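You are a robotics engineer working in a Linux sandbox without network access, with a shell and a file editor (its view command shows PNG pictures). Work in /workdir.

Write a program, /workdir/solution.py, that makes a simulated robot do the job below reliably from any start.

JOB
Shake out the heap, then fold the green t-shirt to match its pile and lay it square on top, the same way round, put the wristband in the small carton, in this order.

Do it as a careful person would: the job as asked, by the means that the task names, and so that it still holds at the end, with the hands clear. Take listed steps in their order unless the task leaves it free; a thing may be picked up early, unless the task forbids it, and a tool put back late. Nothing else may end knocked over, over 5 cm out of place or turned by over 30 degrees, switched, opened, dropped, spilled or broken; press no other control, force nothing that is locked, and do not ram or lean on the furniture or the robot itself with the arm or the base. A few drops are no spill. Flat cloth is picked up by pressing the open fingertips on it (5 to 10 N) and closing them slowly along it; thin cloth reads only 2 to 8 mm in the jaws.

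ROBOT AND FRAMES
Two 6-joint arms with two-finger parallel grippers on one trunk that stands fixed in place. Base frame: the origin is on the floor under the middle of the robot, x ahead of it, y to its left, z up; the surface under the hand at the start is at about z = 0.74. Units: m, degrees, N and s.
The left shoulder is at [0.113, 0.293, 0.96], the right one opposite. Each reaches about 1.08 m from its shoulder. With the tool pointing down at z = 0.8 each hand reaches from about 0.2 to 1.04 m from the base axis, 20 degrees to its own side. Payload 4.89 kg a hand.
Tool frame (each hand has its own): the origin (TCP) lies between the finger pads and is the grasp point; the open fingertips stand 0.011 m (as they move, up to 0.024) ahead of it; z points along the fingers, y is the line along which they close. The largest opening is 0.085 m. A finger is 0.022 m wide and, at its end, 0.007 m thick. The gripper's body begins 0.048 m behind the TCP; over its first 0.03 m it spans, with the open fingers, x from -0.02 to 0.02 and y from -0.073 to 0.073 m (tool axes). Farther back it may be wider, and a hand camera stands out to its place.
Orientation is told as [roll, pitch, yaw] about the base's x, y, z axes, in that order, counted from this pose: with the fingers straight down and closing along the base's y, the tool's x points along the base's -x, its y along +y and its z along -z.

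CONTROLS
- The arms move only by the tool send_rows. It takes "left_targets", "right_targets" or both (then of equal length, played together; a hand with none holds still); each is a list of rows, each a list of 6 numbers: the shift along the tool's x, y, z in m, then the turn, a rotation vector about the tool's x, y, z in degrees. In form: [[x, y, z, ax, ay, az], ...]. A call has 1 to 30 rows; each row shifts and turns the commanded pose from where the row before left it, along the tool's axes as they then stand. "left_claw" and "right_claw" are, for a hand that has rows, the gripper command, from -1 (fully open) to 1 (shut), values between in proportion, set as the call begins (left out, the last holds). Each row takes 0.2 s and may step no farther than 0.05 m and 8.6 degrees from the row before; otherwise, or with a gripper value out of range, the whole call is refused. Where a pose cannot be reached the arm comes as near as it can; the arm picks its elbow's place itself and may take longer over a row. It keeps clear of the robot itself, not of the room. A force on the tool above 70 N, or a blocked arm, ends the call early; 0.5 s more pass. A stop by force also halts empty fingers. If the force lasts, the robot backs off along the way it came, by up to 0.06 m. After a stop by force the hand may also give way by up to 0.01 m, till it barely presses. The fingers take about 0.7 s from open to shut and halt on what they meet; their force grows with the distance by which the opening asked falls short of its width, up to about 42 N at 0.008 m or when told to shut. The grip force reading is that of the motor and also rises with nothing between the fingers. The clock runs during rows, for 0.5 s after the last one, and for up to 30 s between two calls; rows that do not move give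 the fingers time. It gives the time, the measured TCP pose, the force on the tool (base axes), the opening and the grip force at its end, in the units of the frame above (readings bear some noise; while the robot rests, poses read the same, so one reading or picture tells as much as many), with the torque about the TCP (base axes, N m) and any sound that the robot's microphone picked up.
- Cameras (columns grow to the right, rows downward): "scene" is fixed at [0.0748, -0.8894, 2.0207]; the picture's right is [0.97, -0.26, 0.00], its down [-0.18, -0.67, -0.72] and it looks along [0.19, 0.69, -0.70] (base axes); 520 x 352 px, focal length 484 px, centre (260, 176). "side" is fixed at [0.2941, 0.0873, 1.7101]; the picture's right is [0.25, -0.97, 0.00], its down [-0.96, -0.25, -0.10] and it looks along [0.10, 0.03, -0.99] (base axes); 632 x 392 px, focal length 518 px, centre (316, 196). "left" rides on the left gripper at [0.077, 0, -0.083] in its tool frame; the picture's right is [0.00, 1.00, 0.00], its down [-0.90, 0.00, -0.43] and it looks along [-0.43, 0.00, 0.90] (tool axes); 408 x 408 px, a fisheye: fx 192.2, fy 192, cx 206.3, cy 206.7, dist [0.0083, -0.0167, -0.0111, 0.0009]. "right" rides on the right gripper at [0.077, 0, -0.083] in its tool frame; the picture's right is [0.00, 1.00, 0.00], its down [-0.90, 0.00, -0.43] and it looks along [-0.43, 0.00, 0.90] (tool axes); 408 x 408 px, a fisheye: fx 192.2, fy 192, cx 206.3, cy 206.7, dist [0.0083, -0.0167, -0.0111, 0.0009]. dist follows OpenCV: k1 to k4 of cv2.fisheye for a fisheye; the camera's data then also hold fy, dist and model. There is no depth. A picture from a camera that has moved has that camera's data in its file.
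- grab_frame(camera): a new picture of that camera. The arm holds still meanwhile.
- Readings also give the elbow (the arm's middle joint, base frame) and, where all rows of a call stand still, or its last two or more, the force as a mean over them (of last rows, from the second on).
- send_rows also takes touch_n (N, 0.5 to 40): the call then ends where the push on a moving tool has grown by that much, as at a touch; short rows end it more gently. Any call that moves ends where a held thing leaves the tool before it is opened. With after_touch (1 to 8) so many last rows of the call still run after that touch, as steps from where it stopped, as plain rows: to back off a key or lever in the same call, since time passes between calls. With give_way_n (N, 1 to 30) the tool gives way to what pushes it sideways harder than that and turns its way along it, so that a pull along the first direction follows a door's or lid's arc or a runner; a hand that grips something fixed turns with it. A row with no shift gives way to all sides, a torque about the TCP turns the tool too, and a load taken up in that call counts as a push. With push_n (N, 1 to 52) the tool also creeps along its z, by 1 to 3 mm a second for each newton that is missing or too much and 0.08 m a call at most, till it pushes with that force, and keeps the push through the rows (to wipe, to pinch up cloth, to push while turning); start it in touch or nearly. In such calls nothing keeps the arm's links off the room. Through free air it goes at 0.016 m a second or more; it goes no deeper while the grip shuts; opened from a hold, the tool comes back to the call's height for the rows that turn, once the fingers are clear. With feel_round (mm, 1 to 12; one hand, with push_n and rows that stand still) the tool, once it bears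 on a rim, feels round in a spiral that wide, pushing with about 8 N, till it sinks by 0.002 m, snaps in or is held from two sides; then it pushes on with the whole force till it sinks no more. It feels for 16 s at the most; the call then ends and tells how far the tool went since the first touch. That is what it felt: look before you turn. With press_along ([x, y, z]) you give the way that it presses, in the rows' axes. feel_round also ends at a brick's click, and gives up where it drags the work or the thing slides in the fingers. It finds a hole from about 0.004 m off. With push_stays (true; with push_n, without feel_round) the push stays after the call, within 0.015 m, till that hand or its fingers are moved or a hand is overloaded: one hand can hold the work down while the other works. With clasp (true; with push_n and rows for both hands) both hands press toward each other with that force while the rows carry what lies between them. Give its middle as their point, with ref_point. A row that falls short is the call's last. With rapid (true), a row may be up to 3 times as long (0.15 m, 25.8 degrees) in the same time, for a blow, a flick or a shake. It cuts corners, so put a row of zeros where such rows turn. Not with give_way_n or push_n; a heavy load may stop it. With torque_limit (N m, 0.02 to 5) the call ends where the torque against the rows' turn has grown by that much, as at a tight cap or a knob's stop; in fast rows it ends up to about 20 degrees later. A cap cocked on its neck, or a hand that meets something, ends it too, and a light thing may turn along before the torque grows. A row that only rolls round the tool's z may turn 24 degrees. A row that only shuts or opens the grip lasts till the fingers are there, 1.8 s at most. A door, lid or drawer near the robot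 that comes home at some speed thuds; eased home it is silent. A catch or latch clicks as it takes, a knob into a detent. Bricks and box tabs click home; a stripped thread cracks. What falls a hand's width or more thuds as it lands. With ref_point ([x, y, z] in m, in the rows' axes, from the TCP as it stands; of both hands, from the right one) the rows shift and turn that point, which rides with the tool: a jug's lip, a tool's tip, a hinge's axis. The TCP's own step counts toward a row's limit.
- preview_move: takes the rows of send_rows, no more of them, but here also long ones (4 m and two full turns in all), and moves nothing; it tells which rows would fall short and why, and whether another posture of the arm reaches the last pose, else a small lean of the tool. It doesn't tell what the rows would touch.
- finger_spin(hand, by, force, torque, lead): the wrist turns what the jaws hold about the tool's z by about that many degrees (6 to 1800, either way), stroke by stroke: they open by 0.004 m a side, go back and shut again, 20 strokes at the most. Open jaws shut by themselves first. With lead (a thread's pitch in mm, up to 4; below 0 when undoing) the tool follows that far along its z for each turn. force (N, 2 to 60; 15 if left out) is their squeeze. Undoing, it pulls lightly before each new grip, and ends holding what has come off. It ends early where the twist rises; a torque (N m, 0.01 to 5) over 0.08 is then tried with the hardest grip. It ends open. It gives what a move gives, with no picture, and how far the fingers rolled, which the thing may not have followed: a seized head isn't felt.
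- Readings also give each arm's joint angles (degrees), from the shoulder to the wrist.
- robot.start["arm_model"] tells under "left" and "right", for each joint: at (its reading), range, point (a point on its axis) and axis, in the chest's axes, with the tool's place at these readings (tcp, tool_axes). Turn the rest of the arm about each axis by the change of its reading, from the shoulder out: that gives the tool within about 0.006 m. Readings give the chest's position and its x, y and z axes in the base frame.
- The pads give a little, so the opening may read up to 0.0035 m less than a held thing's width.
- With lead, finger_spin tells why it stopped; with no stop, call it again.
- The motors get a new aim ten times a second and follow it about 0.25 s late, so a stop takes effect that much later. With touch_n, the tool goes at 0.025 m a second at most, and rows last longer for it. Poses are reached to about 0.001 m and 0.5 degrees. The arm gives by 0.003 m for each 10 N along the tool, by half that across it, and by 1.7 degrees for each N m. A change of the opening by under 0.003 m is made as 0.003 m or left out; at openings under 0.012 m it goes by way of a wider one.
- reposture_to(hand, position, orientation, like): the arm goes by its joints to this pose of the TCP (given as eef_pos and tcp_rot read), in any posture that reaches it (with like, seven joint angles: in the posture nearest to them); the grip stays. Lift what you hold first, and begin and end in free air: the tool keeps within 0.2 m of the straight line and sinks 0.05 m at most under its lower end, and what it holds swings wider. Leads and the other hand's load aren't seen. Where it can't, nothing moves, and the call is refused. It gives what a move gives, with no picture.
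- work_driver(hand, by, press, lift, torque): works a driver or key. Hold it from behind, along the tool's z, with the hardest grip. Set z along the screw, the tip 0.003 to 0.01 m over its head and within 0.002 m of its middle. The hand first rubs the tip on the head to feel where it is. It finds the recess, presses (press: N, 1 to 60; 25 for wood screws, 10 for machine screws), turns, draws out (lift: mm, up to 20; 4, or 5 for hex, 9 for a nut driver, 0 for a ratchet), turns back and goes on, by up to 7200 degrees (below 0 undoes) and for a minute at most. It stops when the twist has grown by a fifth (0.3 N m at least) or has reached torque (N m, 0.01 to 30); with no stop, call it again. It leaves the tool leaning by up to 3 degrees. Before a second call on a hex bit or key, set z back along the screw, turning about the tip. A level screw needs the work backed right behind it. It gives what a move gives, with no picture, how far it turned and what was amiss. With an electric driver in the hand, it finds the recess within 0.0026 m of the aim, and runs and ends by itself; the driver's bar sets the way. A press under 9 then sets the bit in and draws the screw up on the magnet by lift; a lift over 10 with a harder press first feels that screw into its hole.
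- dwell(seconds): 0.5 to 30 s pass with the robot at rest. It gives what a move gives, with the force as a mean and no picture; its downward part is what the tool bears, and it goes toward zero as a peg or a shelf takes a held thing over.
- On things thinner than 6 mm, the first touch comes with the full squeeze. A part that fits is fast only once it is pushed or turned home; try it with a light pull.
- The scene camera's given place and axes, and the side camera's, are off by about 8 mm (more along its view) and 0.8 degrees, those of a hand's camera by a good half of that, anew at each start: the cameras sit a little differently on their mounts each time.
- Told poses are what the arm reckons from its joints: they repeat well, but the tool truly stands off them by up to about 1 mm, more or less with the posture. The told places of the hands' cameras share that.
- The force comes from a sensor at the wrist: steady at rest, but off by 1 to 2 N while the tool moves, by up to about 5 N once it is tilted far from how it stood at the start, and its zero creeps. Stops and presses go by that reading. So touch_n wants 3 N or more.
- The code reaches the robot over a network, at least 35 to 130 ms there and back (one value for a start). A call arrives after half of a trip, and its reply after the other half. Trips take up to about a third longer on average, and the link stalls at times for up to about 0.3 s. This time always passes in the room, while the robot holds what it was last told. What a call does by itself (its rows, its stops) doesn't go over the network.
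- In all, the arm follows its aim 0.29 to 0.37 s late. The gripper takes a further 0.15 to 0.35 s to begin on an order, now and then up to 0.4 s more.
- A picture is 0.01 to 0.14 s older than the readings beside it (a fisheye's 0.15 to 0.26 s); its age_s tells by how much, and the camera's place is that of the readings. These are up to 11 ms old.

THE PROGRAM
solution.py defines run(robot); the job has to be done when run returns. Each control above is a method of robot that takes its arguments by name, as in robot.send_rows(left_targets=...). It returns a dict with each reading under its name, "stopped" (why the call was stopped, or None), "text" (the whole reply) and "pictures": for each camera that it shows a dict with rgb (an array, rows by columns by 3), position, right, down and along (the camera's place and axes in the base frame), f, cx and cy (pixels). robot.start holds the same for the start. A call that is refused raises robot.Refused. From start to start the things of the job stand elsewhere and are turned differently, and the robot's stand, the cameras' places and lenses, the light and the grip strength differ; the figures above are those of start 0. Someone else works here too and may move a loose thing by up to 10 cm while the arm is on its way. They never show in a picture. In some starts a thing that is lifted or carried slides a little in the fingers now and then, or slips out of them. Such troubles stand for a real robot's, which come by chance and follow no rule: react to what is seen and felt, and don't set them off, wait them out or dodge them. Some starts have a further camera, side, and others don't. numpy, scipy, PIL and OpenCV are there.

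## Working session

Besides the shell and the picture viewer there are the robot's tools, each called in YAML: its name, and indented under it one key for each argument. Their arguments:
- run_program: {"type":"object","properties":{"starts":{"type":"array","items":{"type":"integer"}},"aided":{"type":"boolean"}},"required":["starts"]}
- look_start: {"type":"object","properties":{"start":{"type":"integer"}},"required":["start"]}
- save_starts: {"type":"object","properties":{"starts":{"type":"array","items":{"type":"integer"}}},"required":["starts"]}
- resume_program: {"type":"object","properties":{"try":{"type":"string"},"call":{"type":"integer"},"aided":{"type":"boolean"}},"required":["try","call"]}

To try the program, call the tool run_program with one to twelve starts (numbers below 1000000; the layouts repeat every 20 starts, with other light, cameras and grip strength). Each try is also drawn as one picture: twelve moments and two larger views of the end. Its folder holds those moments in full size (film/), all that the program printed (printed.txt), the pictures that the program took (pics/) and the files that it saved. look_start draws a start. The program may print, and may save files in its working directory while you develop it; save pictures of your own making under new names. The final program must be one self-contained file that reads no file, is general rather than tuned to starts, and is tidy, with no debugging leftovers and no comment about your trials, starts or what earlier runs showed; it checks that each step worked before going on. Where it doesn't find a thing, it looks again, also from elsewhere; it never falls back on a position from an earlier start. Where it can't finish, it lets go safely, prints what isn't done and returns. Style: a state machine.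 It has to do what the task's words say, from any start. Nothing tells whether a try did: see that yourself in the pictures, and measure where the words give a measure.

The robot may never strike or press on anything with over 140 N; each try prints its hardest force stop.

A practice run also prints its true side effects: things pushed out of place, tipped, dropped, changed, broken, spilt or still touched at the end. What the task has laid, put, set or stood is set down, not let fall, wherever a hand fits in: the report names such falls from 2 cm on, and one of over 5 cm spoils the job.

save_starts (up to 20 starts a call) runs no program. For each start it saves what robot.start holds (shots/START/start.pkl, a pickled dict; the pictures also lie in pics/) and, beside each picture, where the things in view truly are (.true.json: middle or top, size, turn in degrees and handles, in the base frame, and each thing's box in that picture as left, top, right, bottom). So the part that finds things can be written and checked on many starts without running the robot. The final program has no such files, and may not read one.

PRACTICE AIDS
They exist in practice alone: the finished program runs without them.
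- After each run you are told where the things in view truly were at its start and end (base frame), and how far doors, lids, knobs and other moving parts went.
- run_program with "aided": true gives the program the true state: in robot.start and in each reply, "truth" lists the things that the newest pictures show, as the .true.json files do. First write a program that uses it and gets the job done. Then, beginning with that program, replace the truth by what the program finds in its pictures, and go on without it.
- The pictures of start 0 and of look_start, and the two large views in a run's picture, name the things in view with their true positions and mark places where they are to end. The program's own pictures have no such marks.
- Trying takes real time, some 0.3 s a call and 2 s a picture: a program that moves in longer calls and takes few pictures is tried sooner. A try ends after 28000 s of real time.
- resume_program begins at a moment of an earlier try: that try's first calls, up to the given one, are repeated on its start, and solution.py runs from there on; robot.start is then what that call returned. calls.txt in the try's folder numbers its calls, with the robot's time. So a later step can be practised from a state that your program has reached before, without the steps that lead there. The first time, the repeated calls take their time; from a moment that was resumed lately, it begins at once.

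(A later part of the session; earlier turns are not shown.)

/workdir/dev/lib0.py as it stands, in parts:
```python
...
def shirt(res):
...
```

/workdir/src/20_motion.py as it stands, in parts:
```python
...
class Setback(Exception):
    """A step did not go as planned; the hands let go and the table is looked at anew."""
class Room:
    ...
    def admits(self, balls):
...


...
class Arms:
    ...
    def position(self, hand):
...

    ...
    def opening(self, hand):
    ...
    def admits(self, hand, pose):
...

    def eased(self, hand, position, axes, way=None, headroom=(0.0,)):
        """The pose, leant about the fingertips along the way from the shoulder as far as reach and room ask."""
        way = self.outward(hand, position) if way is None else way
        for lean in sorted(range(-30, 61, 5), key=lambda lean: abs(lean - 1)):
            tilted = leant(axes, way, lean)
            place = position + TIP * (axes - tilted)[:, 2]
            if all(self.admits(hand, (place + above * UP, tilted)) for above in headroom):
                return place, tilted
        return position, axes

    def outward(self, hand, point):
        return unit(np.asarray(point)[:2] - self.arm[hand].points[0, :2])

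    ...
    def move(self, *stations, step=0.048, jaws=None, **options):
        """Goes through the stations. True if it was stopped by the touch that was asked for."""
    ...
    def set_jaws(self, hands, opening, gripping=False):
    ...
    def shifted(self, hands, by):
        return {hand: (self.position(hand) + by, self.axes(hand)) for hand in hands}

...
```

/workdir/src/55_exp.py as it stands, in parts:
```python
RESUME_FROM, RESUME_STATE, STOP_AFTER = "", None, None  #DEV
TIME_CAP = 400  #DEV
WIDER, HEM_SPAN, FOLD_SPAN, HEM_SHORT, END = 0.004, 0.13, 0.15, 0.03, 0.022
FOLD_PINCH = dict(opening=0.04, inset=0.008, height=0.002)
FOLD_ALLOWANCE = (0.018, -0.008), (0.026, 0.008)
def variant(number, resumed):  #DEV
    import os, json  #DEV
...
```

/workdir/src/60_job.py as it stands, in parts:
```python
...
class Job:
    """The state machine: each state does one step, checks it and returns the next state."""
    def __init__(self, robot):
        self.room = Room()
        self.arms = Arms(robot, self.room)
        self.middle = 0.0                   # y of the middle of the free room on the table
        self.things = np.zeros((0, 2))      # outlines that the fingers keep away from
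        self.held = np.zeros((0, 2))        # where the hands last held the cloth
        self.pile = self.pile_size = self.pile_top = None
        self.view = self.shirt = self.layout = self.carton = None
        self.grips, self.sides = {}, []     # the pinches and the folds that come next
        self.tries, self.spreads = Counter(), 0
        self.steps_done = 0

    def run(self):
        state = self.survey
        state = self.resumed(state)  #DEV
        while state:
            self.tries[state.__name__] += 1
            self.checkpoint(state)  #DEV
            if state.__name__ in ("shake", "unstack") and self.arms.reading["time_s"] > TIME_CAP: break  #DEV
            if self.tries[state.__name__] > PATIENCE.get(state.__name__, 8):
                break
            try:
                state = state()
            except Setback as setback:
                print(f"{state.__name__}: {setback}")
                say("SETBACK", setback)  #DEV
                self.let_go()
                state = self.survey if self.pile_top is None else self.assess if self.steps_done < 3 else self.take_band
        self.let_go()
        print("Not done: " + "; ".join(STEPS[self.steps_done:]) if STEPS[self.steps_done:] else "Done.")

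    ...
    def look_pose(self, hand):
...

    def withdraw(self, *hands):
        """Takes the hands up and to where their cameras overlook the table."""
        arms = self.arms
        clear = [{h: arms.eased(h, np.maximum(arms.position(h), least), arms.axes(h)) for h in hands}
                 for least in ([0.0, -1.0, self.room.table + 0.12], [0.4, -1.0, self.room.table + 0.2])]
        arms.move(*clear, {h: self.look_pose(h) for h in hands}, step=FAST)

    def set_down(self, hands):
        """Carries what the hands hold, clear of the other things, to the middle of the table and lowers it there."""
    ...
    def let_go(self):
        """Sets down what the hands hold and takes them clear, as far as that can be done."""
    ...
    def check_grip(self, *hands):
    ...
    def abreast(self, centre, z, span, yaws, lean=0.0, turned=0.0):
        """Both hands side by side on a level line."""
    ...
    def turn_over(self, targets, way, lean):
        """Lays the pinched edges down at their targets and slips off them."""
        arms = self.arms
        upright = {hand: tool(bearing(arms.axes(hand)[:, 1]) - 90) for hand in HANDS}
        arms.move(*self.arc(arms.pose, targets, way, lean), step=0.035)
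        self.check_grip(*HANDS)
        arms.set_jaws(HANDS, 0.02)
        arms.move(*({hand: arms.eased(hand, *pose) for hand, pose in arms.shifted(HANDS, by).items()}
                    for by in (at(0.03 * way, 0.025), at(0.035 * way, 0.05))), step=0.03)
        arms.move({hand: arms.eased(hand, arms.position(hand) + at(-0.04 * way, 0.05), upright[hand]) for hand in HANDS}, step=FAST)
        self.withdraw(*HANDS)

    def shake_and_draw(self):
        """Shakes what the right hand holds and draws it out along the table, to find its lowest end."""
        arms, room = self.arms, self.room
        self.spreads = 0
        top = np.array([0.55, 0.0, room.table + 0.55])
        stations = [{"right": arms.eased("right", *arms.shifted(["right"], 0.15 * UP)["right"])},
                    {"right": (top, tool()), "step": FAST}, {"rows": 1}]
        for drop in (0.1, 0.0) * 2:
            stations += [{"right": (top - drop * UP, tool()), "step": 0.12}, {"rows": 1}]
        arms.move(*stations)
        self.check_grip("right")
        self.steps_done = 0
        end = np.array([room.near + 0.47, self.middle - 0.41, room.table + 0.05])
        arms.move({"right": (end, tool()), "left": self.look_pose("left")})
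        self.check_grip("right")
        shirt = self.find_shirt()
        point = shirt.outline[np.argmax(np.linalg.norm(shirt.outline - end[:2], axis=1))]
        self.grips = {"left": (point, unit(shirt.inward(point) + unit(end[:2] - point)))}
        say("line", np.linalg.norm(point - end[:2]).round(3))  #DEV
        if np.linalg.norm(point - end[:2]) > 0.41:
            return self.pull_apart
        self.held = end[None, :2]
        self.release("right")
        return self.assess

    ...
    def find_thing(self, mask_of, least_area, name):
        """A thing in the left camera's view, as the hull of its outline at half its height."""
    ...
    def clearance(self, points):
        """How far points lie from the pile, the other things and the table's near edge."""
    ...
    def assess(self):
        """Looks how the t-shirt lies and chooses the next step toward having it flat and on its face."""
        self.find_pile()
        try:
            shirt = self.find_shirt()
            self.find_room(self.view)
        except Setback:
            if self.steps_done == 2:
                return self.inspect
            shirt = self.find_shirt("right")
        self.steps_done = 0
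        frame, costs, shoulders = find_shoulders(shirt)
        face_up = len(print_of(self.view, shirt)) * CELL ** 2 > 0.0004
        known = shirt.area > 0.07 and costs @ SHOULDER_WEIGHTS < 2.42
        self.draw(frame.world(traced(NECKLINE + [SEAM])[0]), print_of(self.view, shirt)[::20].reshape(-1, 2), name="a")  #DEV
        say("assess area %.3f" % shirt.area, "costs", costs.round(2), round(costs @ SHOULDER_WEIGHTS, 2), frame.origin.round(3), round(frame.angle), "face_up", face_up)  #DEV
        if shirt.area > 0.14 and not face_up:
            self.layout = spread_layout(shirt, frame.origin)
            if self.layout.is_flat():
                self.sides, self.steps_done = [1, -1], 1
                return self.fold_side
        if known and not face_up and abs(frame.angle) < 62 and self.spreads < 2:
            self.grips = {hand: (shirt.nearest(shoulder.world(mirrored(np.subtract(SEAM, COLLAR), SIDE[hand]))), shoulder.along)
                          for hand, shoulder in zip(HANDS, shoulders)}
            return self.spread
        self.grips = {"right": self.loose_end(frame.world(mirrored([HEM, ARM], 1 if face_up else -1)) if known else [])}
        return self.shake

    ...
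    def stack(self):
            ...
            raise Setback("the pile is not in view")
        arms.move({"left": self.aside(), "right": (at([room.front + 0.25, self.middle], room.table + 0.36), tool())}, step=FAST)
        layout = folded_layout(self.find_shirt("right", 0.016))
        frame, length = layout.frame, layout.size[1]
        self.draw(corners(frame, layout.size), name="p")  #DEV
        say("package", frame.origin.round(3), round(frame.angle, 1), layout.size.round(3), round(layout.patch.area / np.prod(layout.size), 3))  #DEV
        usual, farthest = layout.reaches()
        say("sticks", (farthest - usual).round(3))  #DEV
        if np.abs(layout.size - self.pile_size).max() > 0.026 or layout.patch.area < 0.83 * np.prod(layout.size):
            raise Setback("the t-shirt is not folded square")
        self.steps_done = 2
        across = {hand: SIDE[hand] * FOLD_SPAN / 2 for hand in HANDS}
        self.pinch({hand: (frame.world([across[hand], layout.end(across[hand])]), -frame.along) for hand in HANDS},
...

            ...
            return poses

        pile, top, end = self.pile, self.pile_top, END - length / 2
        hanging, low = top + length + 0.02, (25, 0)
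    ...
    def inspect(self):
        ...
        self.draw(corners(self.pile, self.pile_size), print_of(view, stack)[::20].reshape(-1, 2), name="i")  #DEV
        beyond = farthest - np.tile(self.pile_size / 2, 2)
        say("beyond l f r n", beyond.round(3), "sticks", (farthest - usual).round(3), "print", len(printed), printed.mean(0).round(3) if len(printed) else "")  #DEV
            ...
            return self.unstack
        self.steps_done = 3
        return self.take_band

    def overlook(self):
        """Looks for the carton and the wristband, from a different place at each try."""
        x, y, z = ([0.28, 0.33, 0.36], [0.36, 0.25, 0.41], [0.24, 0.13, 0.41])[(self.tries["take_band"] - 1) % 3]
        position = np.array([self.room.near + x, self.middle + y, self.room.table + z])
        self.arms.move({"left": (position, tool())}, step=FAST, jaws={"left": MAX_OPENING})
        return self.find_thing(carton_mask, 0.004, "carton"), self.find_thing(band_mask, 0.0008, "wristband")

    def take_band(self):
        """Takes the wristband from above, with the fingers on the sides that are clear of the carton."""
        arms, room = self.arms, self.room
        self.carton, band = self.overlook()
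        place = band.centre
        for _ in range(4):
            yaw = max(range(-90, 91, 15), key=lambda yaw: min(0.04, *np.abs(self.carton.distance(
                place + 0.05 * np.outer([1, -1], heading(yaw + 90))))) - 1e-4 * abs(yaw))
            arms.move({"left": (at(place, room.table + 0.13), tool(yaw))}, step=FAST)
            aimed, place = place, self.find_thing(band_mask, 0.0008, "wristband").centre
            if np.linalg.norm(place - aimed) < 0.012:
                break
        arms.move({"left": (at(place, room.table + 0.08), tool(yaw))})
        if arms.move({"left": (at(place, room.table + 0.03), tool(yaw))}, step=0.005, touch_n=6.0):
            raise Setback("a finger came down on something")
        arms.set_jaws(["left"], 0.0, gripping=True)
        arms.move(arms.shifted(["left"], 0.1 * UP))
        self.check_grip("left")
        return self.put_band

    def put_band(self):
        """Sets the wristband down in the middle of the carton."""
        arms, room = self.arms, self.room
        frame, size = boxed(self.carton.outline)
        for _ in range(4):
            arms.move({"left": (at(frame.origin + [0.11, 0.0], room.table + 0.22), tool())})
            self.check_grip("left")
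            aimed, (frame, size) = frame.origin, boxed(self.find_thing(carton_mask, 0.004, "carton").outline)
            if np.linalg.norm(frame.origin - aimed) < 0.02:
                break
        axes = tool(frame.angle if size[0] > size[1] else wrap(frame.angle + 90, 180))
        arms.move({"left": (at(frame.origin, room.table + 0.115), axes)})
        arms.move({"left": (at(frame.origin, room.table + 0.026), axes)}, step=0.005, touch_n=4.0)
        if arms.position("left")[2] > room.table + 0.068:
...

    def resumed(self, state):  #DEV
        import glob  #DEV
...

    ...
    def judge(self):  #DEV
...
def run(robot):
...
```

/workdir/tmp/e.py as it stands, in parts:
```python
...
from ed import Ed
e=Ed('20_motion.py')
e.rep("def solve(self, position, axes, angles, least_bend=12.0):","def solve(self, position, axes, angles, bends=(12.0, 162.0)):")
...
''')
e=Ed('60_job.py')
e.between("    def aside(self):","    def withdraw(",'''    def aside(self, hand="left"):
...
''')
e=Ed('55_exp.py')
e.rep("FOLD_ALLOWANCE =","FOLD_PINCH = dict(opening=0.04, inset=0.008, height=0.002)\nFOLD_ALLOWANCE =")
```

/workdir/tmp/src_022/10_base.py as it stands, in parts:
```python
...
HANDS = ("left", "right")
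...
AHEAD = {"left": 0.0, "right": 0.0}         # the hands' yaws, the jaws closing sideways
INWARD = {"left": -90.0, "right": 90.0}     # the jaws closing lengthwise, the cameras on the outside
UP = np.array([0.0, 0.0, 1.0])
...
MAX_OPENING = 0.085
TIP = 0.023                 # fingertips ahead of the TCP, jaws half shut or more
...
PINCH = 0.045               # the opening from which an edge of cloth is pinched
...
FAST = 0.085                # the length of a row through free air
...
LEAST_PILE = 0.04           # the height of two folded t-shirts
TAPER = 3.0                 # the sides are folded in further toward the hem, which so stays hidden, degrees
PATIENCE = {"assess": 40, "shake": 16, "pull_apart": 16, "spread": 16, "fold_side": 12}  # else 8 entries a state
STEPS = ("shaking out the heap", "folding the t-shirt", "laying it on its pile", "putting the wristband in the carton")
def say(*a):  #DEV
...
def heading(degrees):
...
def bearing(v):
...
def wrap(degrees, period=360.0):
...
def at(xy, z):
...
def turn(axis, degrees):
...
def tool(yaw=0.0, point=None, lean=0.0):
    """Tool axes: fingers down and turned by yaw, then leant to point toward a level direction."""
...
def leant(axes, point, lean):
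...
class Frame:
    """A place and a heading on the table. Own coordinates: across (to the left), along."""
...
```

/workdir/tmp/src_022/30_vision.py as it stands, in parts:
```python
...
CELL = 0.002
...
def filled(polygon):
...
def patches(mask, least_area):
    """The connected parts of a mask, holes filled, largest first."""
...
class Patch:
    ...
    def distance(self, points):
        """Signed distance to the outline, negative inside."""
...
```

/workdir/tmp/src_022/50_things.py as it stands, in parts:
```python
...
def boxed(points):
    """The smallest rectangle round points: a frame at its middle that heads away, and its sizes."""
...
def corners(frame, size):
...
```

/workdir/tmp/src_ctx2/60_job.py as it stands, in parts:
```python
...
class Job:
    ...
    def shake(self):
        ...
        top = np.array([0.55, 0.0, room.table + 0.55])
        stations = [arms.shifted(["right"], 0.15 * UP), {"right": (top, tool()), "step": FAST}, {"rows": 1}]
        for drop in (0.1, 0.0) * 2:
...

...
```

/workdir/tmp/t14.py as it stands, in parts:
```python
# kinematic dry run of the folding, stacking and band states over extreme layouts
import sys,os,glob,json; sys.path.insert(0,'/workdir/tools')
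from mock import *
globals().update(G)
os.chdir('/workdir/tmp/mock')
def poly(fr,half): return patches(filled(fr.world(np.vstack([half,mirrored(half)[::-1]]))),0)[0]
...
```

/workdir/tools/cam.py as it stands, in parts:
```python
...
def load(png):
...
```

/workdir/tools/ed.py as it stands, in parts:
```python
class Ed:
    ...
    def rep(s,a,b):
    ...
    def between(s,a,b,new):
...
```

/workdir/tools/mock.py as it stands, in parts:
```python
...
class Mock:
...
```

```bash
cd /workdir && python - <<'E'
import json,glob
for s in range(20):
    T={}
    for f in glob.glob(f'shots/{s}/pics/*.true.json')+glob.glob(f'shots/{s}/*.true.json'):
        d=json.load(open(f)); d=d if isinstance(d,list) else d.get('things',d)
        for t in d: T[t['name']]=t
    if s==0: print({k:{a:b for a,b in v.items() if a!='box'} for k,v in T.items()})
    print(s,[(k,v.get('centre'),v.get('yaw')) for k,v in T.items() if 'shirt' not in k])
E
grep -h -A40 "== take_band" runs/018_start*/log.txt | cut -c1-200 | head -60
```

```text
{'green t-shirt': {'name': 'green t-shirt', 'centre': [0.455, -0.018, 0.777], 'corners': [[0.358, -0.019, 0.806], [0.477, -0.143, 0.75], [0.562, -0.016, 0.743], [0.435, 0.081, 0.754]], 'top_z': 0.859, 'own_corners': [[0.443, 0.05, 0.742], [0.473, 0.005, 0.742], [0.465, -0.129, 0.741], [0.392, -0.004, 0.745]], 'lies_open': 0.16, 'neck': [0.448, -0.052, 0.797]}, 'wristband': {'name': 'wristband', 'centre': [0.353, 0.311, 0.765], 'size': [0.055, 0.052, 0.05], 'yaw': -90.0, 'tilt': 0, 'foot_top_z': [0.74, 0.79]}, 'band carton': {'name': 'band carton', 'top': [0.466, 0.366, 0.744], 'size': [0.114, 0.094], 'yaw': -90.0}, 'small carton': {'name': 'small carton', 'centre': [0.466, 0.366, 0.765], 'size': [0.12, 0.1, 0.05], 'yaw': -90.0, 'tilt': 0, 'foot_top_z': [0.74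, 0.79]}}
0 [('wristband', [0.353, 0.311, 0.765], -90.0), ('band carton', None, -90.0), ('small carton', [0.466, 0.366, 0.765], -90.0)]
1 [('wristband', [0.364, 0.278, 0.765], -113.0), ('band carton', None, -110.0), ('small carton', [0.516, 0.341, 0.765], -110.0)]
2 [('wristband', [0.443, 0.319, 0.765], -102.0), ('band carton', None, -104.0), ('small carton', [0.557, 0.324, 0.765], -104.0)]
3 [('wristband', [0.331, 0.339, 0.765], -94.0), ('band carton', None, -70.0), ('small carton', [0.493, 0.296, 0.765], -70.0)]
4 [('wristband', [0.363, 0.336, 0.765], -88.0), ('band carton', None, -83.0), ('small carton', [0.49, 0.327, 0.765], -83.0)]
5 [('wristband', [0.314, 0.281, 0.765], -94.0), ('band carton', None, -110.0), ('small carton', [0.472, 0.359, 0.765], -110.0)]
6 [('wristband', [0.317, 0.339, 0.765], -106.0), ('band carton', None, -90.0), ('small carton', [0.454, 0.364, 0.765], -90.0)]
7 [('wristband', [0.341, 0.287, 0.765], -93.0), ('band carton', None, -95.0), ('small carton', [0.465, 0.31, 0.765], -95.0)]
8 [('wristband', [0.342, 0.277, 0.765], -105.0), ('band carton', None, -71.0), ('small carton', [0.484, 0.363, 0.765], -71.0)]
9 [('wristband', [0.358, 0.327, 0.765], -85.0), ('band carton', None, -86.0), ('small carton', [0.456, 0.303, 0.765], -86.0)]
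10 [('wristband', [0.32, 0.301, 0.765], -91.0), ('band carton', None, -61.0), ('small carton', [0.501, 0.356, 0.765], -61.0)]
11 [('wristband', [0.339, 0.308, 0.765], -69.0), ('band carton', None, -86.0), ('small carton', [0.514, 0.293, 0.765], -86.0)]
12 [('wristband', [0.349, 0.336, 0.765], -121.0), ('band carton', None, -77.0), ('small carton', [0.512, 0.328, 0.765], -77.0)]
13 [('wristband', [0.38, 0.408, 0.765], -78.0), ('band carton', None, -75.0), ('small carton', [0.533, 0.443, 0.765], -75.0)]
14 [('wristband', [0.321, 0.315, 0.765], -97.0), ('band carton', None, -65.0), ('small carton', [0.482, 0.329, 0.765], -65.0)]
15 [('wristband', [0.335, 0.302, 0.765], -119.0), ('band carton', None, -71.0), ('small carton', [0.47, 0.353, 0.765], -71.0)]
16 [('wristband', [0.319, 0.338, 0.765], -73.0), ('band carton', None, -104.0), ('small carton', [0.495, 0.312, 0.765], -104.0)]
17 [('wristband', [0.319, 0.274, 0.765], -84.0), ('band carton', None, -81.0), ('small carton', [0.432, 0.293, 0.765], -81.0)]
18 [('wristband', [0.335, 0.325, 0.765], -90.0), ('band carton', None, -105.0), ('small carton', [0.461, 0.325, 0.765], -105.0)]
19 [('wristband', [0.317, 0.274, 0.765], -70.0), ('band carton', None, -125.0), ('small carton', [0.472, 0.297, 0.765], -125.0)]
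== take_band t 184.8 calls 101
    #102 t187.6 r1681 l [0.523, 0.292, 1.099] [0, 0, 0] w84.7 F[-1, 2, 2] 
   truth {'centre': [0.428, -0.457, 0.797], 'top_z': 0.821, 'own_corners': [[0.516, -0.406, 0.783], [0.498, -0.519, 0.789], [0.462, -0.496, 0.796], [0.474, -0.524, 0.81]], 'lies_open': 0.27, 'neck': [
carton [0.471 0.367] [0.12  0.098] 0 [None, [0.466, 0.366, 0.765]]
   truth {'centre': [0.428, -0.457, 0.797], 'top_z': 0.821, 'own_corners': [[0.516, -0.406, 0.783], [0.498, -0.519, 0.789], [0.462, -0.496, 0.796], [0.474, -0.524, 0.81]], 'lies_open': 0.27, 'neck': [
wristband [0.358 0.31 ] [0.051 0.054] -20 [[0.353, 0.311, 0.765]]
    #106 t191.3 r1685 l [0.36, 0.309, 0.869] [0, 0, 0] w84.7 F[-1, 1, 1] 
   truth {'centre': [0.428, -0.457, 0.797], 'top_z': 0.821, 'own_corners': [[0.516, -0.406, 0.783], [0.498, -0.519, 0.789], [0.462, -0.496, 0.796], [0.474, -0.524, 0.81]], 'lies_open': 0.27, 'neck': [
wristband [0.361 0.308] [0.055 0.061] 27 [[0.353, 0.311, 0.765]]
    #109 t193.8 r1687 l [0.363, 0.307, 0.82] [0, 0, 0] w84.7 F[0, 0, 0] 
    #110 t196.5 r1689 l [0.363, 0.308, 0.769] [0, 0, 0] w84.7 F[-1, 0, 1] 
    #111 t198.6 r1690 l [0.363, 0.308, 0.769] [0, 0, 0] w54.9 F[-1, 0, 1] 
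    #112 t200.0 r1692 l [0.362, 0.307, 0.869] [0, 0, 0] w54.9 F[-1, 1, 0] 
== put_band t 200.0 calls 112
    #113 t201.9 r1695 l [0.582, 0.366, 0.958] [0, 0, 0] w54.9 F[-1, 0, 1] 
   truth {'centre': [0.428, -0.457, 0.797], 'top_z': 0.821, 'own_corners': [[0.516, -0.406, 0.783], [0.498, -0.519, 0.789], [0.462, -0.496, 0.796], [0.474, -0.524, 0.81]], 'lies_open': 0.27, 'neck': [
carton [0.469 0.363] [0.122 0.102] 0 [None, [0.466, 0.366, 0.765]]
    #116 t204.6 r1700 l [0.471, 0.362, 0.854] [0, 0, 0] w54.9 F[-1, 2, 0] 
    #117 t209.0 r1704 l [0.471, 0.362, 0.773] [0, 0, 0] w54.9 F[1, 1, 3] stopped in row 18 (left hand): the force on the tool changed by as much as was asked; the commanded pose now lies on the row's 
    #118 t210.3 r1706 l [0.471, 0.362, 0.773] [0, 0, 0] w67.5 F[0, 0, 1] 
    #119 t211.7 r1706 l [0.47, 0.362, 0.913] [0, 0, 0] w67.5 F[0, 1, 1] 
    #120 t213.1 r1707 l [0.521, 0.294, 1.1] [0, 0, 0] w85.1 F[0, 1, 1] 
   truth {'centre': [0.428, -0.457, 0.797], 'top_z': 0.821, 'own_corners': [[0.516, -0.406, 0.783], [0.498, -0.519, 0.789], [0.462, -0.496, 0.796], [0.474, -0.524, 0.81]], 'lies_open': 0.27, 'neck': [
carton [0.472 0.367] [0.118 0.096] 0 [None, [0.466, 0.366, 0.765]]
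   truth {'centre': [0.428, -0.457, 0.797], 'top_z': 0.821, 'own_corners': [[0.516, -0.406, 0.783], [0.498, -0.519, 0.789], [0.462, -0.496, 0.796], [0.474, -0.524, 0.81]], 'lies_open': 0.27, 'neck': [
wristband [0.467 0.362] [0.06 0.06] 19 [[0.461, 0.362, 0.769]]
    #124 t217.2 r1711 l [0.562, 0.015, 1.15] [0, 0, 0] w85.1 F[0, 2, 1] r [0.564, -0.445, 1.149] [0, 0, 0] w28.3 F[1, -1, -1] 
--
== take_band t 412.6 calls 211
    #212 t415.4 r2606 l [0.519, 0.297, 1.098] [0, 0, 0] w85.3 F[-1, 0, 0] 
   truth {'centre': [0.417, -0.434, 0.794], 'top_z': 0.818, 'own_corners': [[0.483, -0.354, 0.787], [0.52, -0.492, 0.787], [0.442, -0.414, 0.791], [0.484, -0.458, 0.791]], 'lies_open': 0.29, 'neck': [
carton [0.522 0.35 ] [0.124 0.1  ] -20 [None, [0.516, 0.341, 0.765]]
   truth {'centre': [0.417, -0.434, 0.794], 'top_z': 0.818, 'own_corners': [[0.483, -0.354, 0.787], [0.52, -0.492, 0.787], [0.442, -0.414, 0.791], [0.484, -0.458, 0.791]], 'lies_open': 0.29, 'neck': [
wristband [0.364 0.284] [0.053 0.055] 34 [[0.364, 0.278, 0.765]]
    #216 t418.0 r2609 l [0.363, 0.284, 0.868] [0, 0, 0] w85.3 F[-1, 1, 0] 
   truth {'centre': [0.417, -0.434, 0.794], 'top_z': 0.818, 'own_corners': [[0.483, -0.354, 0.787], [0.52, -0.492, 0.787], [0.442, -0.414, 0.791], [0.484, -0.458, 0.791]], 'lies_open': 0.29, 'neck': [
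wristband [0.369 0.283] [0.058 0.066] -27 [[0.364, 0.278, 0.765]]
    #219 t420.2 r2610 l [0.369, 0.283, 0.818] [0, 0, 0] w85.3 F[-1, 0, 0] 
    #220 t422.9 r2612 l [0.369, 0.284, 0.768] [0, 0, 0] w85.3 F[-1, 0, 0] 
    #221 t425.0 r2613 l [0.369, 0.284, 0.768] [0, 0, 0] w52.8 F[-1, 0, 0] 
    #222 t426.3 r2614 l [0.368, 0.283, 0.867] [0, 0, 0] w52.8 F[-1, 0, 0] 
== put_band t 426.3 calls 222
    #223 t428.1 r2615 l [0.632, 0.35, 0.958] [0, 0, 0] w52.8 F[-1, 0, 0] 
   truth {'centre': [0.417, -0.434, 0.794], 'top_z': 0.818, 'own_corners': [[0.483, -0.354, 0.787], [0.52, -0.492, 0.787], [0.442, -0.414, 0.791], [0.484, -0.458, 0.791]], 'lies_open': 0.29, 'neck': [
carton [0.514 0.348] [0.126 0.105] -20 [None, [0.516, 0.341, 0.765]]
    #226 t430.8 r2618 l [0.512, 0.348, 0.853] [0, 0, -20] w52.8 F[-1, 0, 0] 
    #227 t435.1 r2621 l [0.513, 0.348, 0.772] [0, 0, -21] w52.8 F[0, 0, 2] stopped in row 18 (left hand): the force on the tool changed by as much as was asked; the commanded pose now lies on the row'
    #228 t436.4 r2622 l [0.513, 0.348, 0.772] [0, 0, -21] w64.8 F[-1, 0, 0] 
    #229 t437.7 r2623 l [0.513, 0.348, 0.912] [0, 0, -20] w64.8 F[-1, 0, -1] 
    #230 t438.9 r2623 l [0.52, 0.297, 1.098] [0, 0, 0] w85.3 F[-1, 0, 0] 
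   truth {'centre': [0.417, -0.434, 0.794], 'top_z': 0.818, 'own_corners': [[0.483, -0.354, 0.787], [0.52, -0.492, 0.787], [0.442, -0.414, 0.791], [0.484, -0.458, 0.791]], 'lies_open': 0.29, 'neck': [
carton [0.523 0.35 ] [0.122 0.101] -20 [None, [0.516, 0.341, 0.765]]
   truth {'centre': [0.417, -0.434, 0.794], 'top_z': 0.818, 'own_corners': [[0.483, -0.354, 0.787], [0.52, -0.492, 0.787], [0.442, -0.414, 0.791], [0.484, -0.458, 0.791]], 'lies_open': 0.29, 'neck': [
wristband [0.513 0.358] [0.061 0.064] 44 [[0.508, 0.35, 0.769]]
    #234 t442.9 r2626 l [0.561, 0.018, 1.149] [0, 0, 0] w85.3 F[-1, 0, 0] r [0.56, -0.442, 1.148] [0, 0, 0] w27.6 F[0, 0, 0] 
--
== take_band t 230.9 calls 125
    #126 t233.6 r2026 l [0.512, 0.279, 1.098] [0, 0, 0] w85.1 F[0, 0, 0] 
   truth {'centre': [0.402, -0.465, 0.795], 'top_z': 0.823, 'own_corners': [[0.495, -0.393, 0.783], [0.509, -0.545, 0.785], [0.441, -0.405, 0.799], [0.446, -0.507, 0.793]], 'lies_open': 0.28, 'neck': 
carton [0.499 0.361] [0.12  0.103] 29 [None, [0.501, 0.356, 0.765]]
```

```bash
cd /workdir && python - <<'E'
import sys; sys.path.insert(0,'tools')
from ed import Ed
e=Ed('55_exp.py')
e.rep('WIDER, HEM_SPAN, FOLD_SPAN, HEM_SHORT, END = 0.004, 0.13, 0.15, 0.03, 0.022\nFOLD_PINCH = dict(opening=0.04, inset=0.008, height=0.002)\nFOLD_ALLOWANCE = (0.018, -0.008), (0.026, 0.008)\n','')
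e=Ed('10_base.py')
e.between('TAPER = 3.0','STEPS =','''ROUNDING = 1.04             # how much larger the pile is than its top, which the camera sees
WIDER = 0.009               # the creases lie this far outside the pile's top, as the cloth narrows when it is carried
TAPER = 2.5                 # the sides are folded in further toward the hem, which so stays hidden, degrees
FOLD_ALLOWANCE = (0.018, -0.008), (0.026, 0.008)    # what a crease takes up, at the sleeve and at the hem
HEM_SHORT = 0.045           # the hem is laid this far short of the shoulders
HEM_SPAN, FOLD_SPAN = 0.13, 0.15                    # the hands' distance on the hem and on the last fold
FOLD_PINCH = dict(opening=PINCH, inset=0.015, height=0.0055, lean=20, least=0.0055)     # takes all layers
FOLD_HELD = 0.022           # how far within the last fold the pads hold it
PATIENCE = {"assess": 70, "shake": 28, "pull_apart": 28, "spread": 28, "fold_side": 16}  # else 8 entries a state
''')
e=Ed('60_job.py')
e.rep("END - length / 2","FOLD_HELD - length / 2")
e.rep("np.abs(layout.size - self.pile_size).max() > 0.026","np.abs(layout.size - ROUNDING * self.pile_size).max() > 0.026")
e.between("        beyond = farthest - np.tile","        self.steps_done = 3",'''        edges = np.tile(ROUNDING * self.pile_size / 2, 2)
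        say("beyond l f r n", (farthest - edges).round(3), "sticks", (farthest - usual).round(3), "print", len(printed), printed.mean(0).round(3) if len(printed) else "")  #DEV
        self.judge()  #DEV
        if STOP_AFTER == "inspect": return None  #DEV
        self.neat = ((farthest - edges).max() < 0.02 and (farthest - usual).max() < 0.014
                     and len(printed) * CELL ** 2 > 0.001 and np.abs(printed.mean(0) - [0, -0.03]).max() < 0.022)
        if not self.neat and self.tries["inspect"] < 4:
            return self.unstack
''')
e.rep("        self.steps_done = 0\n\n    def run(self):","        self.steps_done, self.neat = 0, False\n\n    def run(self):")
e.rep('''        print("Not done: " + "; ".join(STEPS[self.steps_done:]) if STEPS[self.steps_done:] else "Done.")''',
'''        undone = [step for k, step in enumerate(STEPS) if k >= self.steps_done or (k == 2 and not self.neat)]
        print("Not done: " + "; ".join(undone) if undone else "Done.")''')
e.rep('''        self.steps_done = 0
        frame, costs, shoulders''','''        if self.clearance(shirt.outline).max() < 0.045:
            return self.unstack
        self.steps_done = 0
        frame, costs, shoulders''')
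e.rep('''            return self.spread
        self.grips =''','''            if self.clearance(np.array([point for point, _ in self.grips.values()])).min() > 0.025:
                return self.spread
        self.grips =''')
e.between("    def overlook(self):","    def resumed(",'''    def overlook(self):
        """Looks for the carton and the wristband, from a different place at each try."""
        x, y, z = ([0.28, 0.33, 0.36], [0.36, 0.25, 0.41], [0.24, 0.13, 0.41])[(self.tries["take_band"] - 1) % 3]
        self.arms.move(self.over([self.room.near + x, self.middle + y], z, tool()), step=FAST, jaws={"left": MAX_OPENING})
        return self.find_thing(carton_mask, 0.004, "carton"), self.find_thing(band_mask, 0.0008, "wristband")

    def take_band(self):
        """Takes the wristband from above, with the fingers on the sides that are clear of the carton."""
        arms = self.arms
        self.carton, band = self.overlook()
        place = band.centre
        for _ in range(4):
            yaw = max(range(-90, 91, 15), key=lambda yaw: min(0.04, *np.abs(self.carton.distance(
                place + 0.05 * np.outer([1, -1], heading(yaw + 90))))) - 1e-4 * abs(yaw))
            _, axes = arms.eased("left", at(place, self.room.table + 0.03), tool(yaw), headroom=(0.0, 0.1))
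            arms.move(self.over(place, 0.13, axes), step=FAST)
            aimed, place = place, self.find_thing(band_mask, 0.0008, "wristband").centre
            if np.linalg.norm(place - aimed) < 0.012:
                break
        arms.move(self.over(place, 0.08, axes))
        if arms.move(self.over(place, 0.03, axes), step=0.005, touch_n=6.0):
            raise Setback("a finger came down on something")
        arms.set_jaws(["left"], 0.0, gripping=True)
        arms.move(self.over(place, 0.13, axes))
        self.check_grip("left")
        return self.put_band

    def put_band(self):
        """Sets the wristband down in the middle of the carton."""
        arms = self.arms
        frame, size = boxed(self.carton.outline)
        held, yaw = arms.axes("left"), bearing(arms.axes("left")[:, 1]) - 90
        for _ in range(4):
            arms.move(self.over(frame.origin + [0.11, 0.0], 0.22, tool()))
            self.check_grip("left")
            aimed, (frame, size) = frame.origin, boxed(self.find_thing(carton_mask, 0.004, "carton").outline)
            if np.linalg.norm(frame.origin - aimed) < 0.02:
                break
        axes = turn(UP, wrap(frame.angle + (0 if size[0] > size[1] else 90), 180) - yaw) @ held
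        arms.move(self.over(frame.origin, 0.115, axes))
        arms.move(self.over(frame.origin, 0.026, axes), step=0.005, touch_n=4.0)
        if arms.position("left")[2] > self.room.table + 0.068:
            arms.move(self.over(frame.origin, 0.14, axes))
            return self.put_band
        arms.set_jaws(["left"], min(arms.opening("left") + 0.012, MAX_OPENING))
        arms.move(self.over(frame.origin, 0.17, axes))
        carton, band = self.overlook()
        if carton.distance(band.centre[None])[0] > -0.015:
            return self.take_band
        self.steps_done = 4
        return None

''')
e.rep('''    def withdraw(self, *hands):''','''    def over(self, point, height, axes):
        """The left hand's station at a height over a point of the table."""
        return {"left": self.arms.eased("left", at(point, self.room.table + height), axes)}

    def withdraw(self, *hands):''')
E
python tools/build.py && cat > tmp/dry2.py <<'E'
# kinematic dry run of the band step and of set_down
import sys,os,glob; sys.path.insert(0,'/workdir/tools')
from mock import *
globals().update(G)
os.chdir('/workdir/tmp/mock')
def job(near,mid,left=None):
    m=Mock(10,[]); m.grab_frame=lambda camera: dict(pictures={camera:None}); J=Job(m); J.draw=lambda *a,**k:None; J.arms.truth=None
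    J.room.near,J.room.far,J.room.left=near,near+0.8,left or mid+0.6; J.middle=mid
    J.pile,J.pile_size,J.pile_top=Frame((near+0.19,mid-0.41),0),np.array([0.209,0.233]),0.781; J.things=np.array([[near+0.1,mid+0.3]])
    J.arms.move({h:J.look_pose(h) for h in HANDS},step=FAST); return J
box=lambda c,a,s: patches(filled(corners(Frame(c,a),s)),0)[0]
for near,mid,left,band,carton,ang in [(0.18,-0.04,0.567,(0.314,0.281),(0.472,0.359),-20),(0.23,-0.04,0.567,(0.317,0.339),(0.454,0.364),0),(0.18,-0.04,0.567,(0.22,0.29),(0.432,0.293),9),(0.23,-0.04,0.567,(0.26,0.4),(0.37,0.36),30),
   (0.285,0.07,0.66,(0.38,0.408),(0.533,0.443),15),(0.23,-0.04,0.567,(0.32,0.43),(0.5,0.45),-35),(0.23,-0.04,0.567,(0.36,0.24),(0.38,0.34),10),(0.285,-0.04,0.567,(0.44,0.32),(0.65,0.33),-14),(0.18,-0.04,0.567,(0.3,0.2),(0.335,0.3),50)]:
    J=job(near,mid,left); J.tries['take_band']=1; J.arms.holds=lambda h: True
    J.find_thing=lambda m,a,name: box(carton,ang,(0.12,0.1)) if name=='carton' else box(band,0,(0.05,0.05))
    try:
        st=J.take_band(); r1=J.arms.reading['left_tcp_rot']; st(); res='ok'
    except Setback as e: res=str(e)
    print(band,carton,res,np.round(r1))
for near,mid,left in ((0.23,-0.034,0.567),(0.18,-0.04,0.567),(0.285,0.07,0.66)):
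  for name in ('stack','spread','pull','fold'):
    for held in (['left'],['right'],['left','right']):
        J=job(near,mid,left); A=J.arms
        st={'stack':J.abreast([near+0.3,mid-0.41],1.05,0.15,INWARD),'spread':J.abreast([near+0.33,mid],1.24,0.3,INWARD),'pull':J.abreast([J.room.front+0.2,mid],1.16,0.5,AHEAD),'fold':J.abreast([J.room.front+0.3,mid],0.85,0.13,INWARD)}[name]
        try:
            A.move(J.abreast([near+0.35,mid],1.1,0.3,INWARD if name!='pull' else AHEAD)); A.move(st); A.gripping={'left','right'}; A.holds=lambda h: h in held
            J.set_down(held); A.holds=lambda h: False; J.let_go(); ok=all(np.linalg.norm(A.position(h)-J.look_pose(h)[0])<0.01 for h in HANDS)
            if not ok: print(near,name,held,'not back')
        except Setback as e: print(near,name,held,e)
E
time python tmp/dry2.py; time python tmp/t14.py
```

```text
1257 lines
(0.314, 0.281) (0.472, 0.359) ok [2. 4. 0.]
(0.317, 0.339) (0.454, 0.364) ok [2. 5. 0.]
(0.22, 0.29) (0.432, 0.293) ok [13. 15.  2.]
(0.26, 0.4) (0.37, 0.36) ok [ 2. 20.  0.]
(0.38, 0.408) (0.533, 0.443) ok [0. 0. 0.]
(0.32, 0.43) (0.5, 0.45) the left arm would meet the room at [0.44 0.44 0.91] [-0. 10. -0.]
(0.36, 0.24) (0.38, 0.34) ok [  0.   0. -90.]
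(0.44, 0.32) (0.65, 0.33) ok [ 0.  0. -0.]
(0.3, 0.2) (0.335, 0.3) ok [ 0.  0. 45.]
0.23 stack ['right'] the left hand can't reach [ 0.53 -0.36  1.11]
0.285 stack ['right'] the left hand can't reach [ 0.58 -0.26  1.11]
[np.float64(0.04)] (40, 2, [0.56, 0.01, 1.15]) 0.18 -0.04 (0.35, -0.429) 3 0 stack []: the cloth was missed ["hands ('left', 'right')", "hands ('right', 'left')"]
[np.float64(0.04)] (41, 2, [0.56, 0.01, 1.15]) 0.18 -0.04 (0.363, -0.447) 7 0 stack []: the cloth was missed ["hands ('left', 'right')", "hands ('right', 'left')"]
[np.float64(0.04)] (41, 2, [0.56, 0.01, 1.15]) 0.23 -0.045 (0.41, -0.46) 7 0 stack []: the cloth was missed ["hands ('left', 'right')", "hands ('right', 'left')"]
[np.float64(0.04)] (41, 2, [0.56, 0.01, 1.15]) 0.18 -0.04 (0.365, -0.44) -5 0 stack []: the cloth was missed ["hands ('left', 'right')", "hands ('right', 'left')"]
[np.float64(0.04)] (40, 2, [0.56, 0.01, 1.15]) 0.18 -0.04 (0.365, -0.44) 10 0 stack []: the cloth was missed ["hands ('left', 'right')", "hands ('right', 'left')"]
[np.float64(0.04)] (40, 3, [0.56, 0.04, 1.15]) 0.23 -0.01 (0.44, -0.42) 26 0 stack []: the cloth was missed ["hands ('left', 'right')", "hands ('right', 'left')"]
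[np.float64(0.04)] (41, 2, [0.56, 0.01, 1.15]) 0.23 -0.04 (0.445, -0.455) -8 0 stack []: the cloth was missed ["hands ('left', 'right')", "hands ('right', 'left')"]
[np.float64(0.04)] (41, 2, [0.6, 0.01, 1.15]) 0.285 -0.04 (0.475, -0.46) 0 0 stack []: the cloth was missed ["hands ('left', 'right')", "hands ('right', 'left')"]
[np.float64(0.04)] (40, 2, [0.6, 0.1, 1.15]) 0.285 0.055 (0.475, -0.35) 0 0 stack []: the cloth was missed ["hands ('left', 'right')", "hands ('right', 'left')"]
[np.float64(0.031)] (11, 3, [0.43, -0.0, 0.83]) 0.285 0.055 (0.475, -0.35) 0 5 stack []: the cloth was missed ["hands ('left', 'right')", "hands ('right', 'left')"]
[np.float64(0.025)] (23, 3, [0.74, -0.08, 0.82]) 0.285 -0.04 (0.475, -0.46) 0 -5 stack []: the cloth was missed ["hands ('left', 'right')", "hands ('right', 'left')"]
real	0m7.033s
user	0m7.095s
sys	0m0.080s

real	0m8.102s
user	0m8.232s
sys	0m0.076s
```

```bash
cd /workdir && sed -i 's/0.004 if .touch_n. in k or s.pose\[h\]\[0\]\[2\]<0.78/0.008 if "touch_n" in k or s.pose[h][0][2]<0.78/' tools/mock.py && python - <<'E'
import sys; sys.path.insert(0,'tools')
from ed import Ed
e=Ed('20_motion.py')
e.between('    def eased(self','    def outward','''    def eased(self, hand, position, axes, way=None, headroom=(0.0,)):
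        """The pose, leant about the fingertips as far as reach and room ask: along way, else toward the left wall."""
        for way in (self.outward(hand, position) if way is None else way, heading(90)):
            for lean in sorted(range(-30, 61, 5), key=lambda lean: abs(lean - 1)):
                tilted = leant(axes, way, lean)
                place = position + TIP * (axes - tilted)[:, 2]
                if all(self.admits(hand, (place + above * UP, tilted)) for above in headroom):
                    return place, tilted
        return position, axes

''')
e.rep('''        return {hand: (self.position(hand) + by, self.axes(hand)) for hand in hands}''','''        return {hand: self.eased(hand, self.position(hand) + by, self.axes(hand)) for hand in hands}''')
e=Ed('60_job.py')
e.rep('''        arms.move(*({hand: arms.eased(hand, *pose) for hand, pose in arms.shifted(HANDS, by).items()}
                    for by in (at(0.03 * way, 0.025), at(0.035 * way, 0.05))), step=0.03)''','''        arms.move(*(arms.shifted(HANDS, by) for by in (at(0.03 * way, 0.025), at(0.035 * way, 0.05))), step=0.03)''')
e.rep('''[{"right": arms.eased("right", *arms.shifted(["right"], 0.15 * UP)["right"])},
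                    {"right": (top, tool()), "step": FAST}, {"rows": 1}]''','''[arms.shifted(["right"], 0.15 * UP), {"right": (top, tool()), "step": FAST}, {"rows": 1}]''')
E
python tools/build.py; (python tmp/dry2.py;  python tmp/t14.py) & python tmp/dry.py > tmp/dry.out; wait; cat tmp/dry.out
```

```text
1255 lines
(0.314, 0.281) (0.472, 0.359) ok [2. 4. 0.]
(0.317, 0.339) (0.454, 0.364) ok [2. 5. 0.]
(0.22, 0.29) (0.432, 0.293) ok [13. 15.  2.]
(0.26, 0.4) (0.37, 0.36) ok [ 2. 20.  0.]
(0.38, 0.408) (0.533, 0.443) ok [0. 0. 0.]
(0.32, 0.43) (0.5, 0.45) ok [-0. 10. -0.]
(0.36, 0.24) (0.38, 0.34) ok [  0.   0. -90.]
(0.44, 0.32) (0.65, 0.33) ok [ 0.  0. -0.]
(0.3, 0.2) (0.335, 0.3) ok [ 0.  0. 45.]
[np.float64(0.04)] (40, 2, [0.56, 0.01, 1.15]) 0.18 -0.04 (0.35, -0.429) 3 0 ok ["hands ('left', 'right')", "hands ('right', 'left')", 'lean 25']
[np.float64(0.04)] (41, 2, [0.56, 0.01, 1.15]) 0.18 -0.04 (0.363, -0.447) 7 0 ok ["hands ('left', 'right')", "hands ('right', 'left')", 'lean 25']
[np.float64(0.04)] (41, 2, [0.56, 0.01, 1.15]) 0.23 -0.045 (0.41, -0.46) 7 0 ok ["hands ('left', 'right')", "hands ('right', 'left')", 'lean 10']
[np.float64(0.04)] (41, 2, [0.56, 0.01, 1.15]) 0.18 -0.04 (0.365, -0.44) -5 0 ok ["hands ('left', 'right')", "hands ('right', 'left')", 'lean 20']
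[np.float64(0.04)] (40, 2, [0.56, 0.01, 1.15]) 0.18 -0.04 (0.365, -0.44) 10 0 ok ["hands ('left', 'right')", "hands ('right', 'left')", 'lean 25']
[np.float64(0.04)] (40, 3, [0.56, 0.04, 1.15]) 0.23 -0.01 (0.44, -0.42) 26 0 ok ["hands ('left', 'right')", "hands ('right', 'left')", 'lean 5']
[np.float64(0.04)] (41, 2, [0.56, 0.01, 1.15]) 0.23 -0.04 (0.445, -0.455) -8 0 ok ["hands ('left', 'right')", "hands ('right', 'left')", 'lean 5']
[np.float64(0.04)] (41, 2, [0.6, 0.01, 1.15]) 0.285 -0.04 (0.475, -0.46) 0 0 ok ["hands ('left', 'right')", "hands ('right', 'left')", 'lean 5']
[np.float64(0.04)] (40, 2, [0.6, 0.1, 1.15]) 0.285 0.055 (0.475, -0.35) 0 0 ok ["hands ('left', 'right')", "hands ('right', 'left')", 'lean 5']
[np.float64(0.031)] (11, 3, [0.43, -0.0, 0.83]) 0.285 0.055 (0.475, -0.35) 0 5 ok ["hands ('left', 'right')", "hands ('right', 'left')", 'lean 5']
[np.float64(0.025)] (23, 3, [0.74, -0.08, 0.82]) 0.285 -0.04 (0.475, -0.46) 0 -5 ok ["hands ('left', 'right')", "hands ('right', 'left')", 'lean 5']
0.23 -0.034
   shake 0.35 0.32: ['0na', '30na', '60na', '90na', '120na', '150na']
   un:the cloth was missed
0.18 -0.04
   shake 0.03 0.25: ['30na', '60na', '90na', '120na', '150na']
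   shake 0.03 0.32: ['0na', '30na', '60na', '90na', '120na', '150na']
   shake 0.35 0.32: ['0na', '30na', '60na', '90na', '120na', '150na']
   shake 0.55 -0.25: ['0:right arm would meet the r']
   shake 0.55 0.32: ['0:right arm would meet the r']
   un:the cloth was missed
0.285 0.07
   shake 0.55 0.25: ['0na', "30:right hand can't reach [0.", "60:right hand can't reach [0.", '90na', '120na']
   shake 0.55 0.32: ['0na', '30na', '60na', '90na', '120na', '150na']
   un:the cloth was missed
0.285 -0.03
   shake 0.35 0.32: ['30na', '60na', '90na', '120na', '150na']
   shake 0.55 0.32: ['0na', '90na']
   un:the cloth was missed
```

```bash
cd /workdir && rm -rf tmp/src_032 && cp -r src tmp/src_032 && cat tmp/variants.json
```

```text
{}
```

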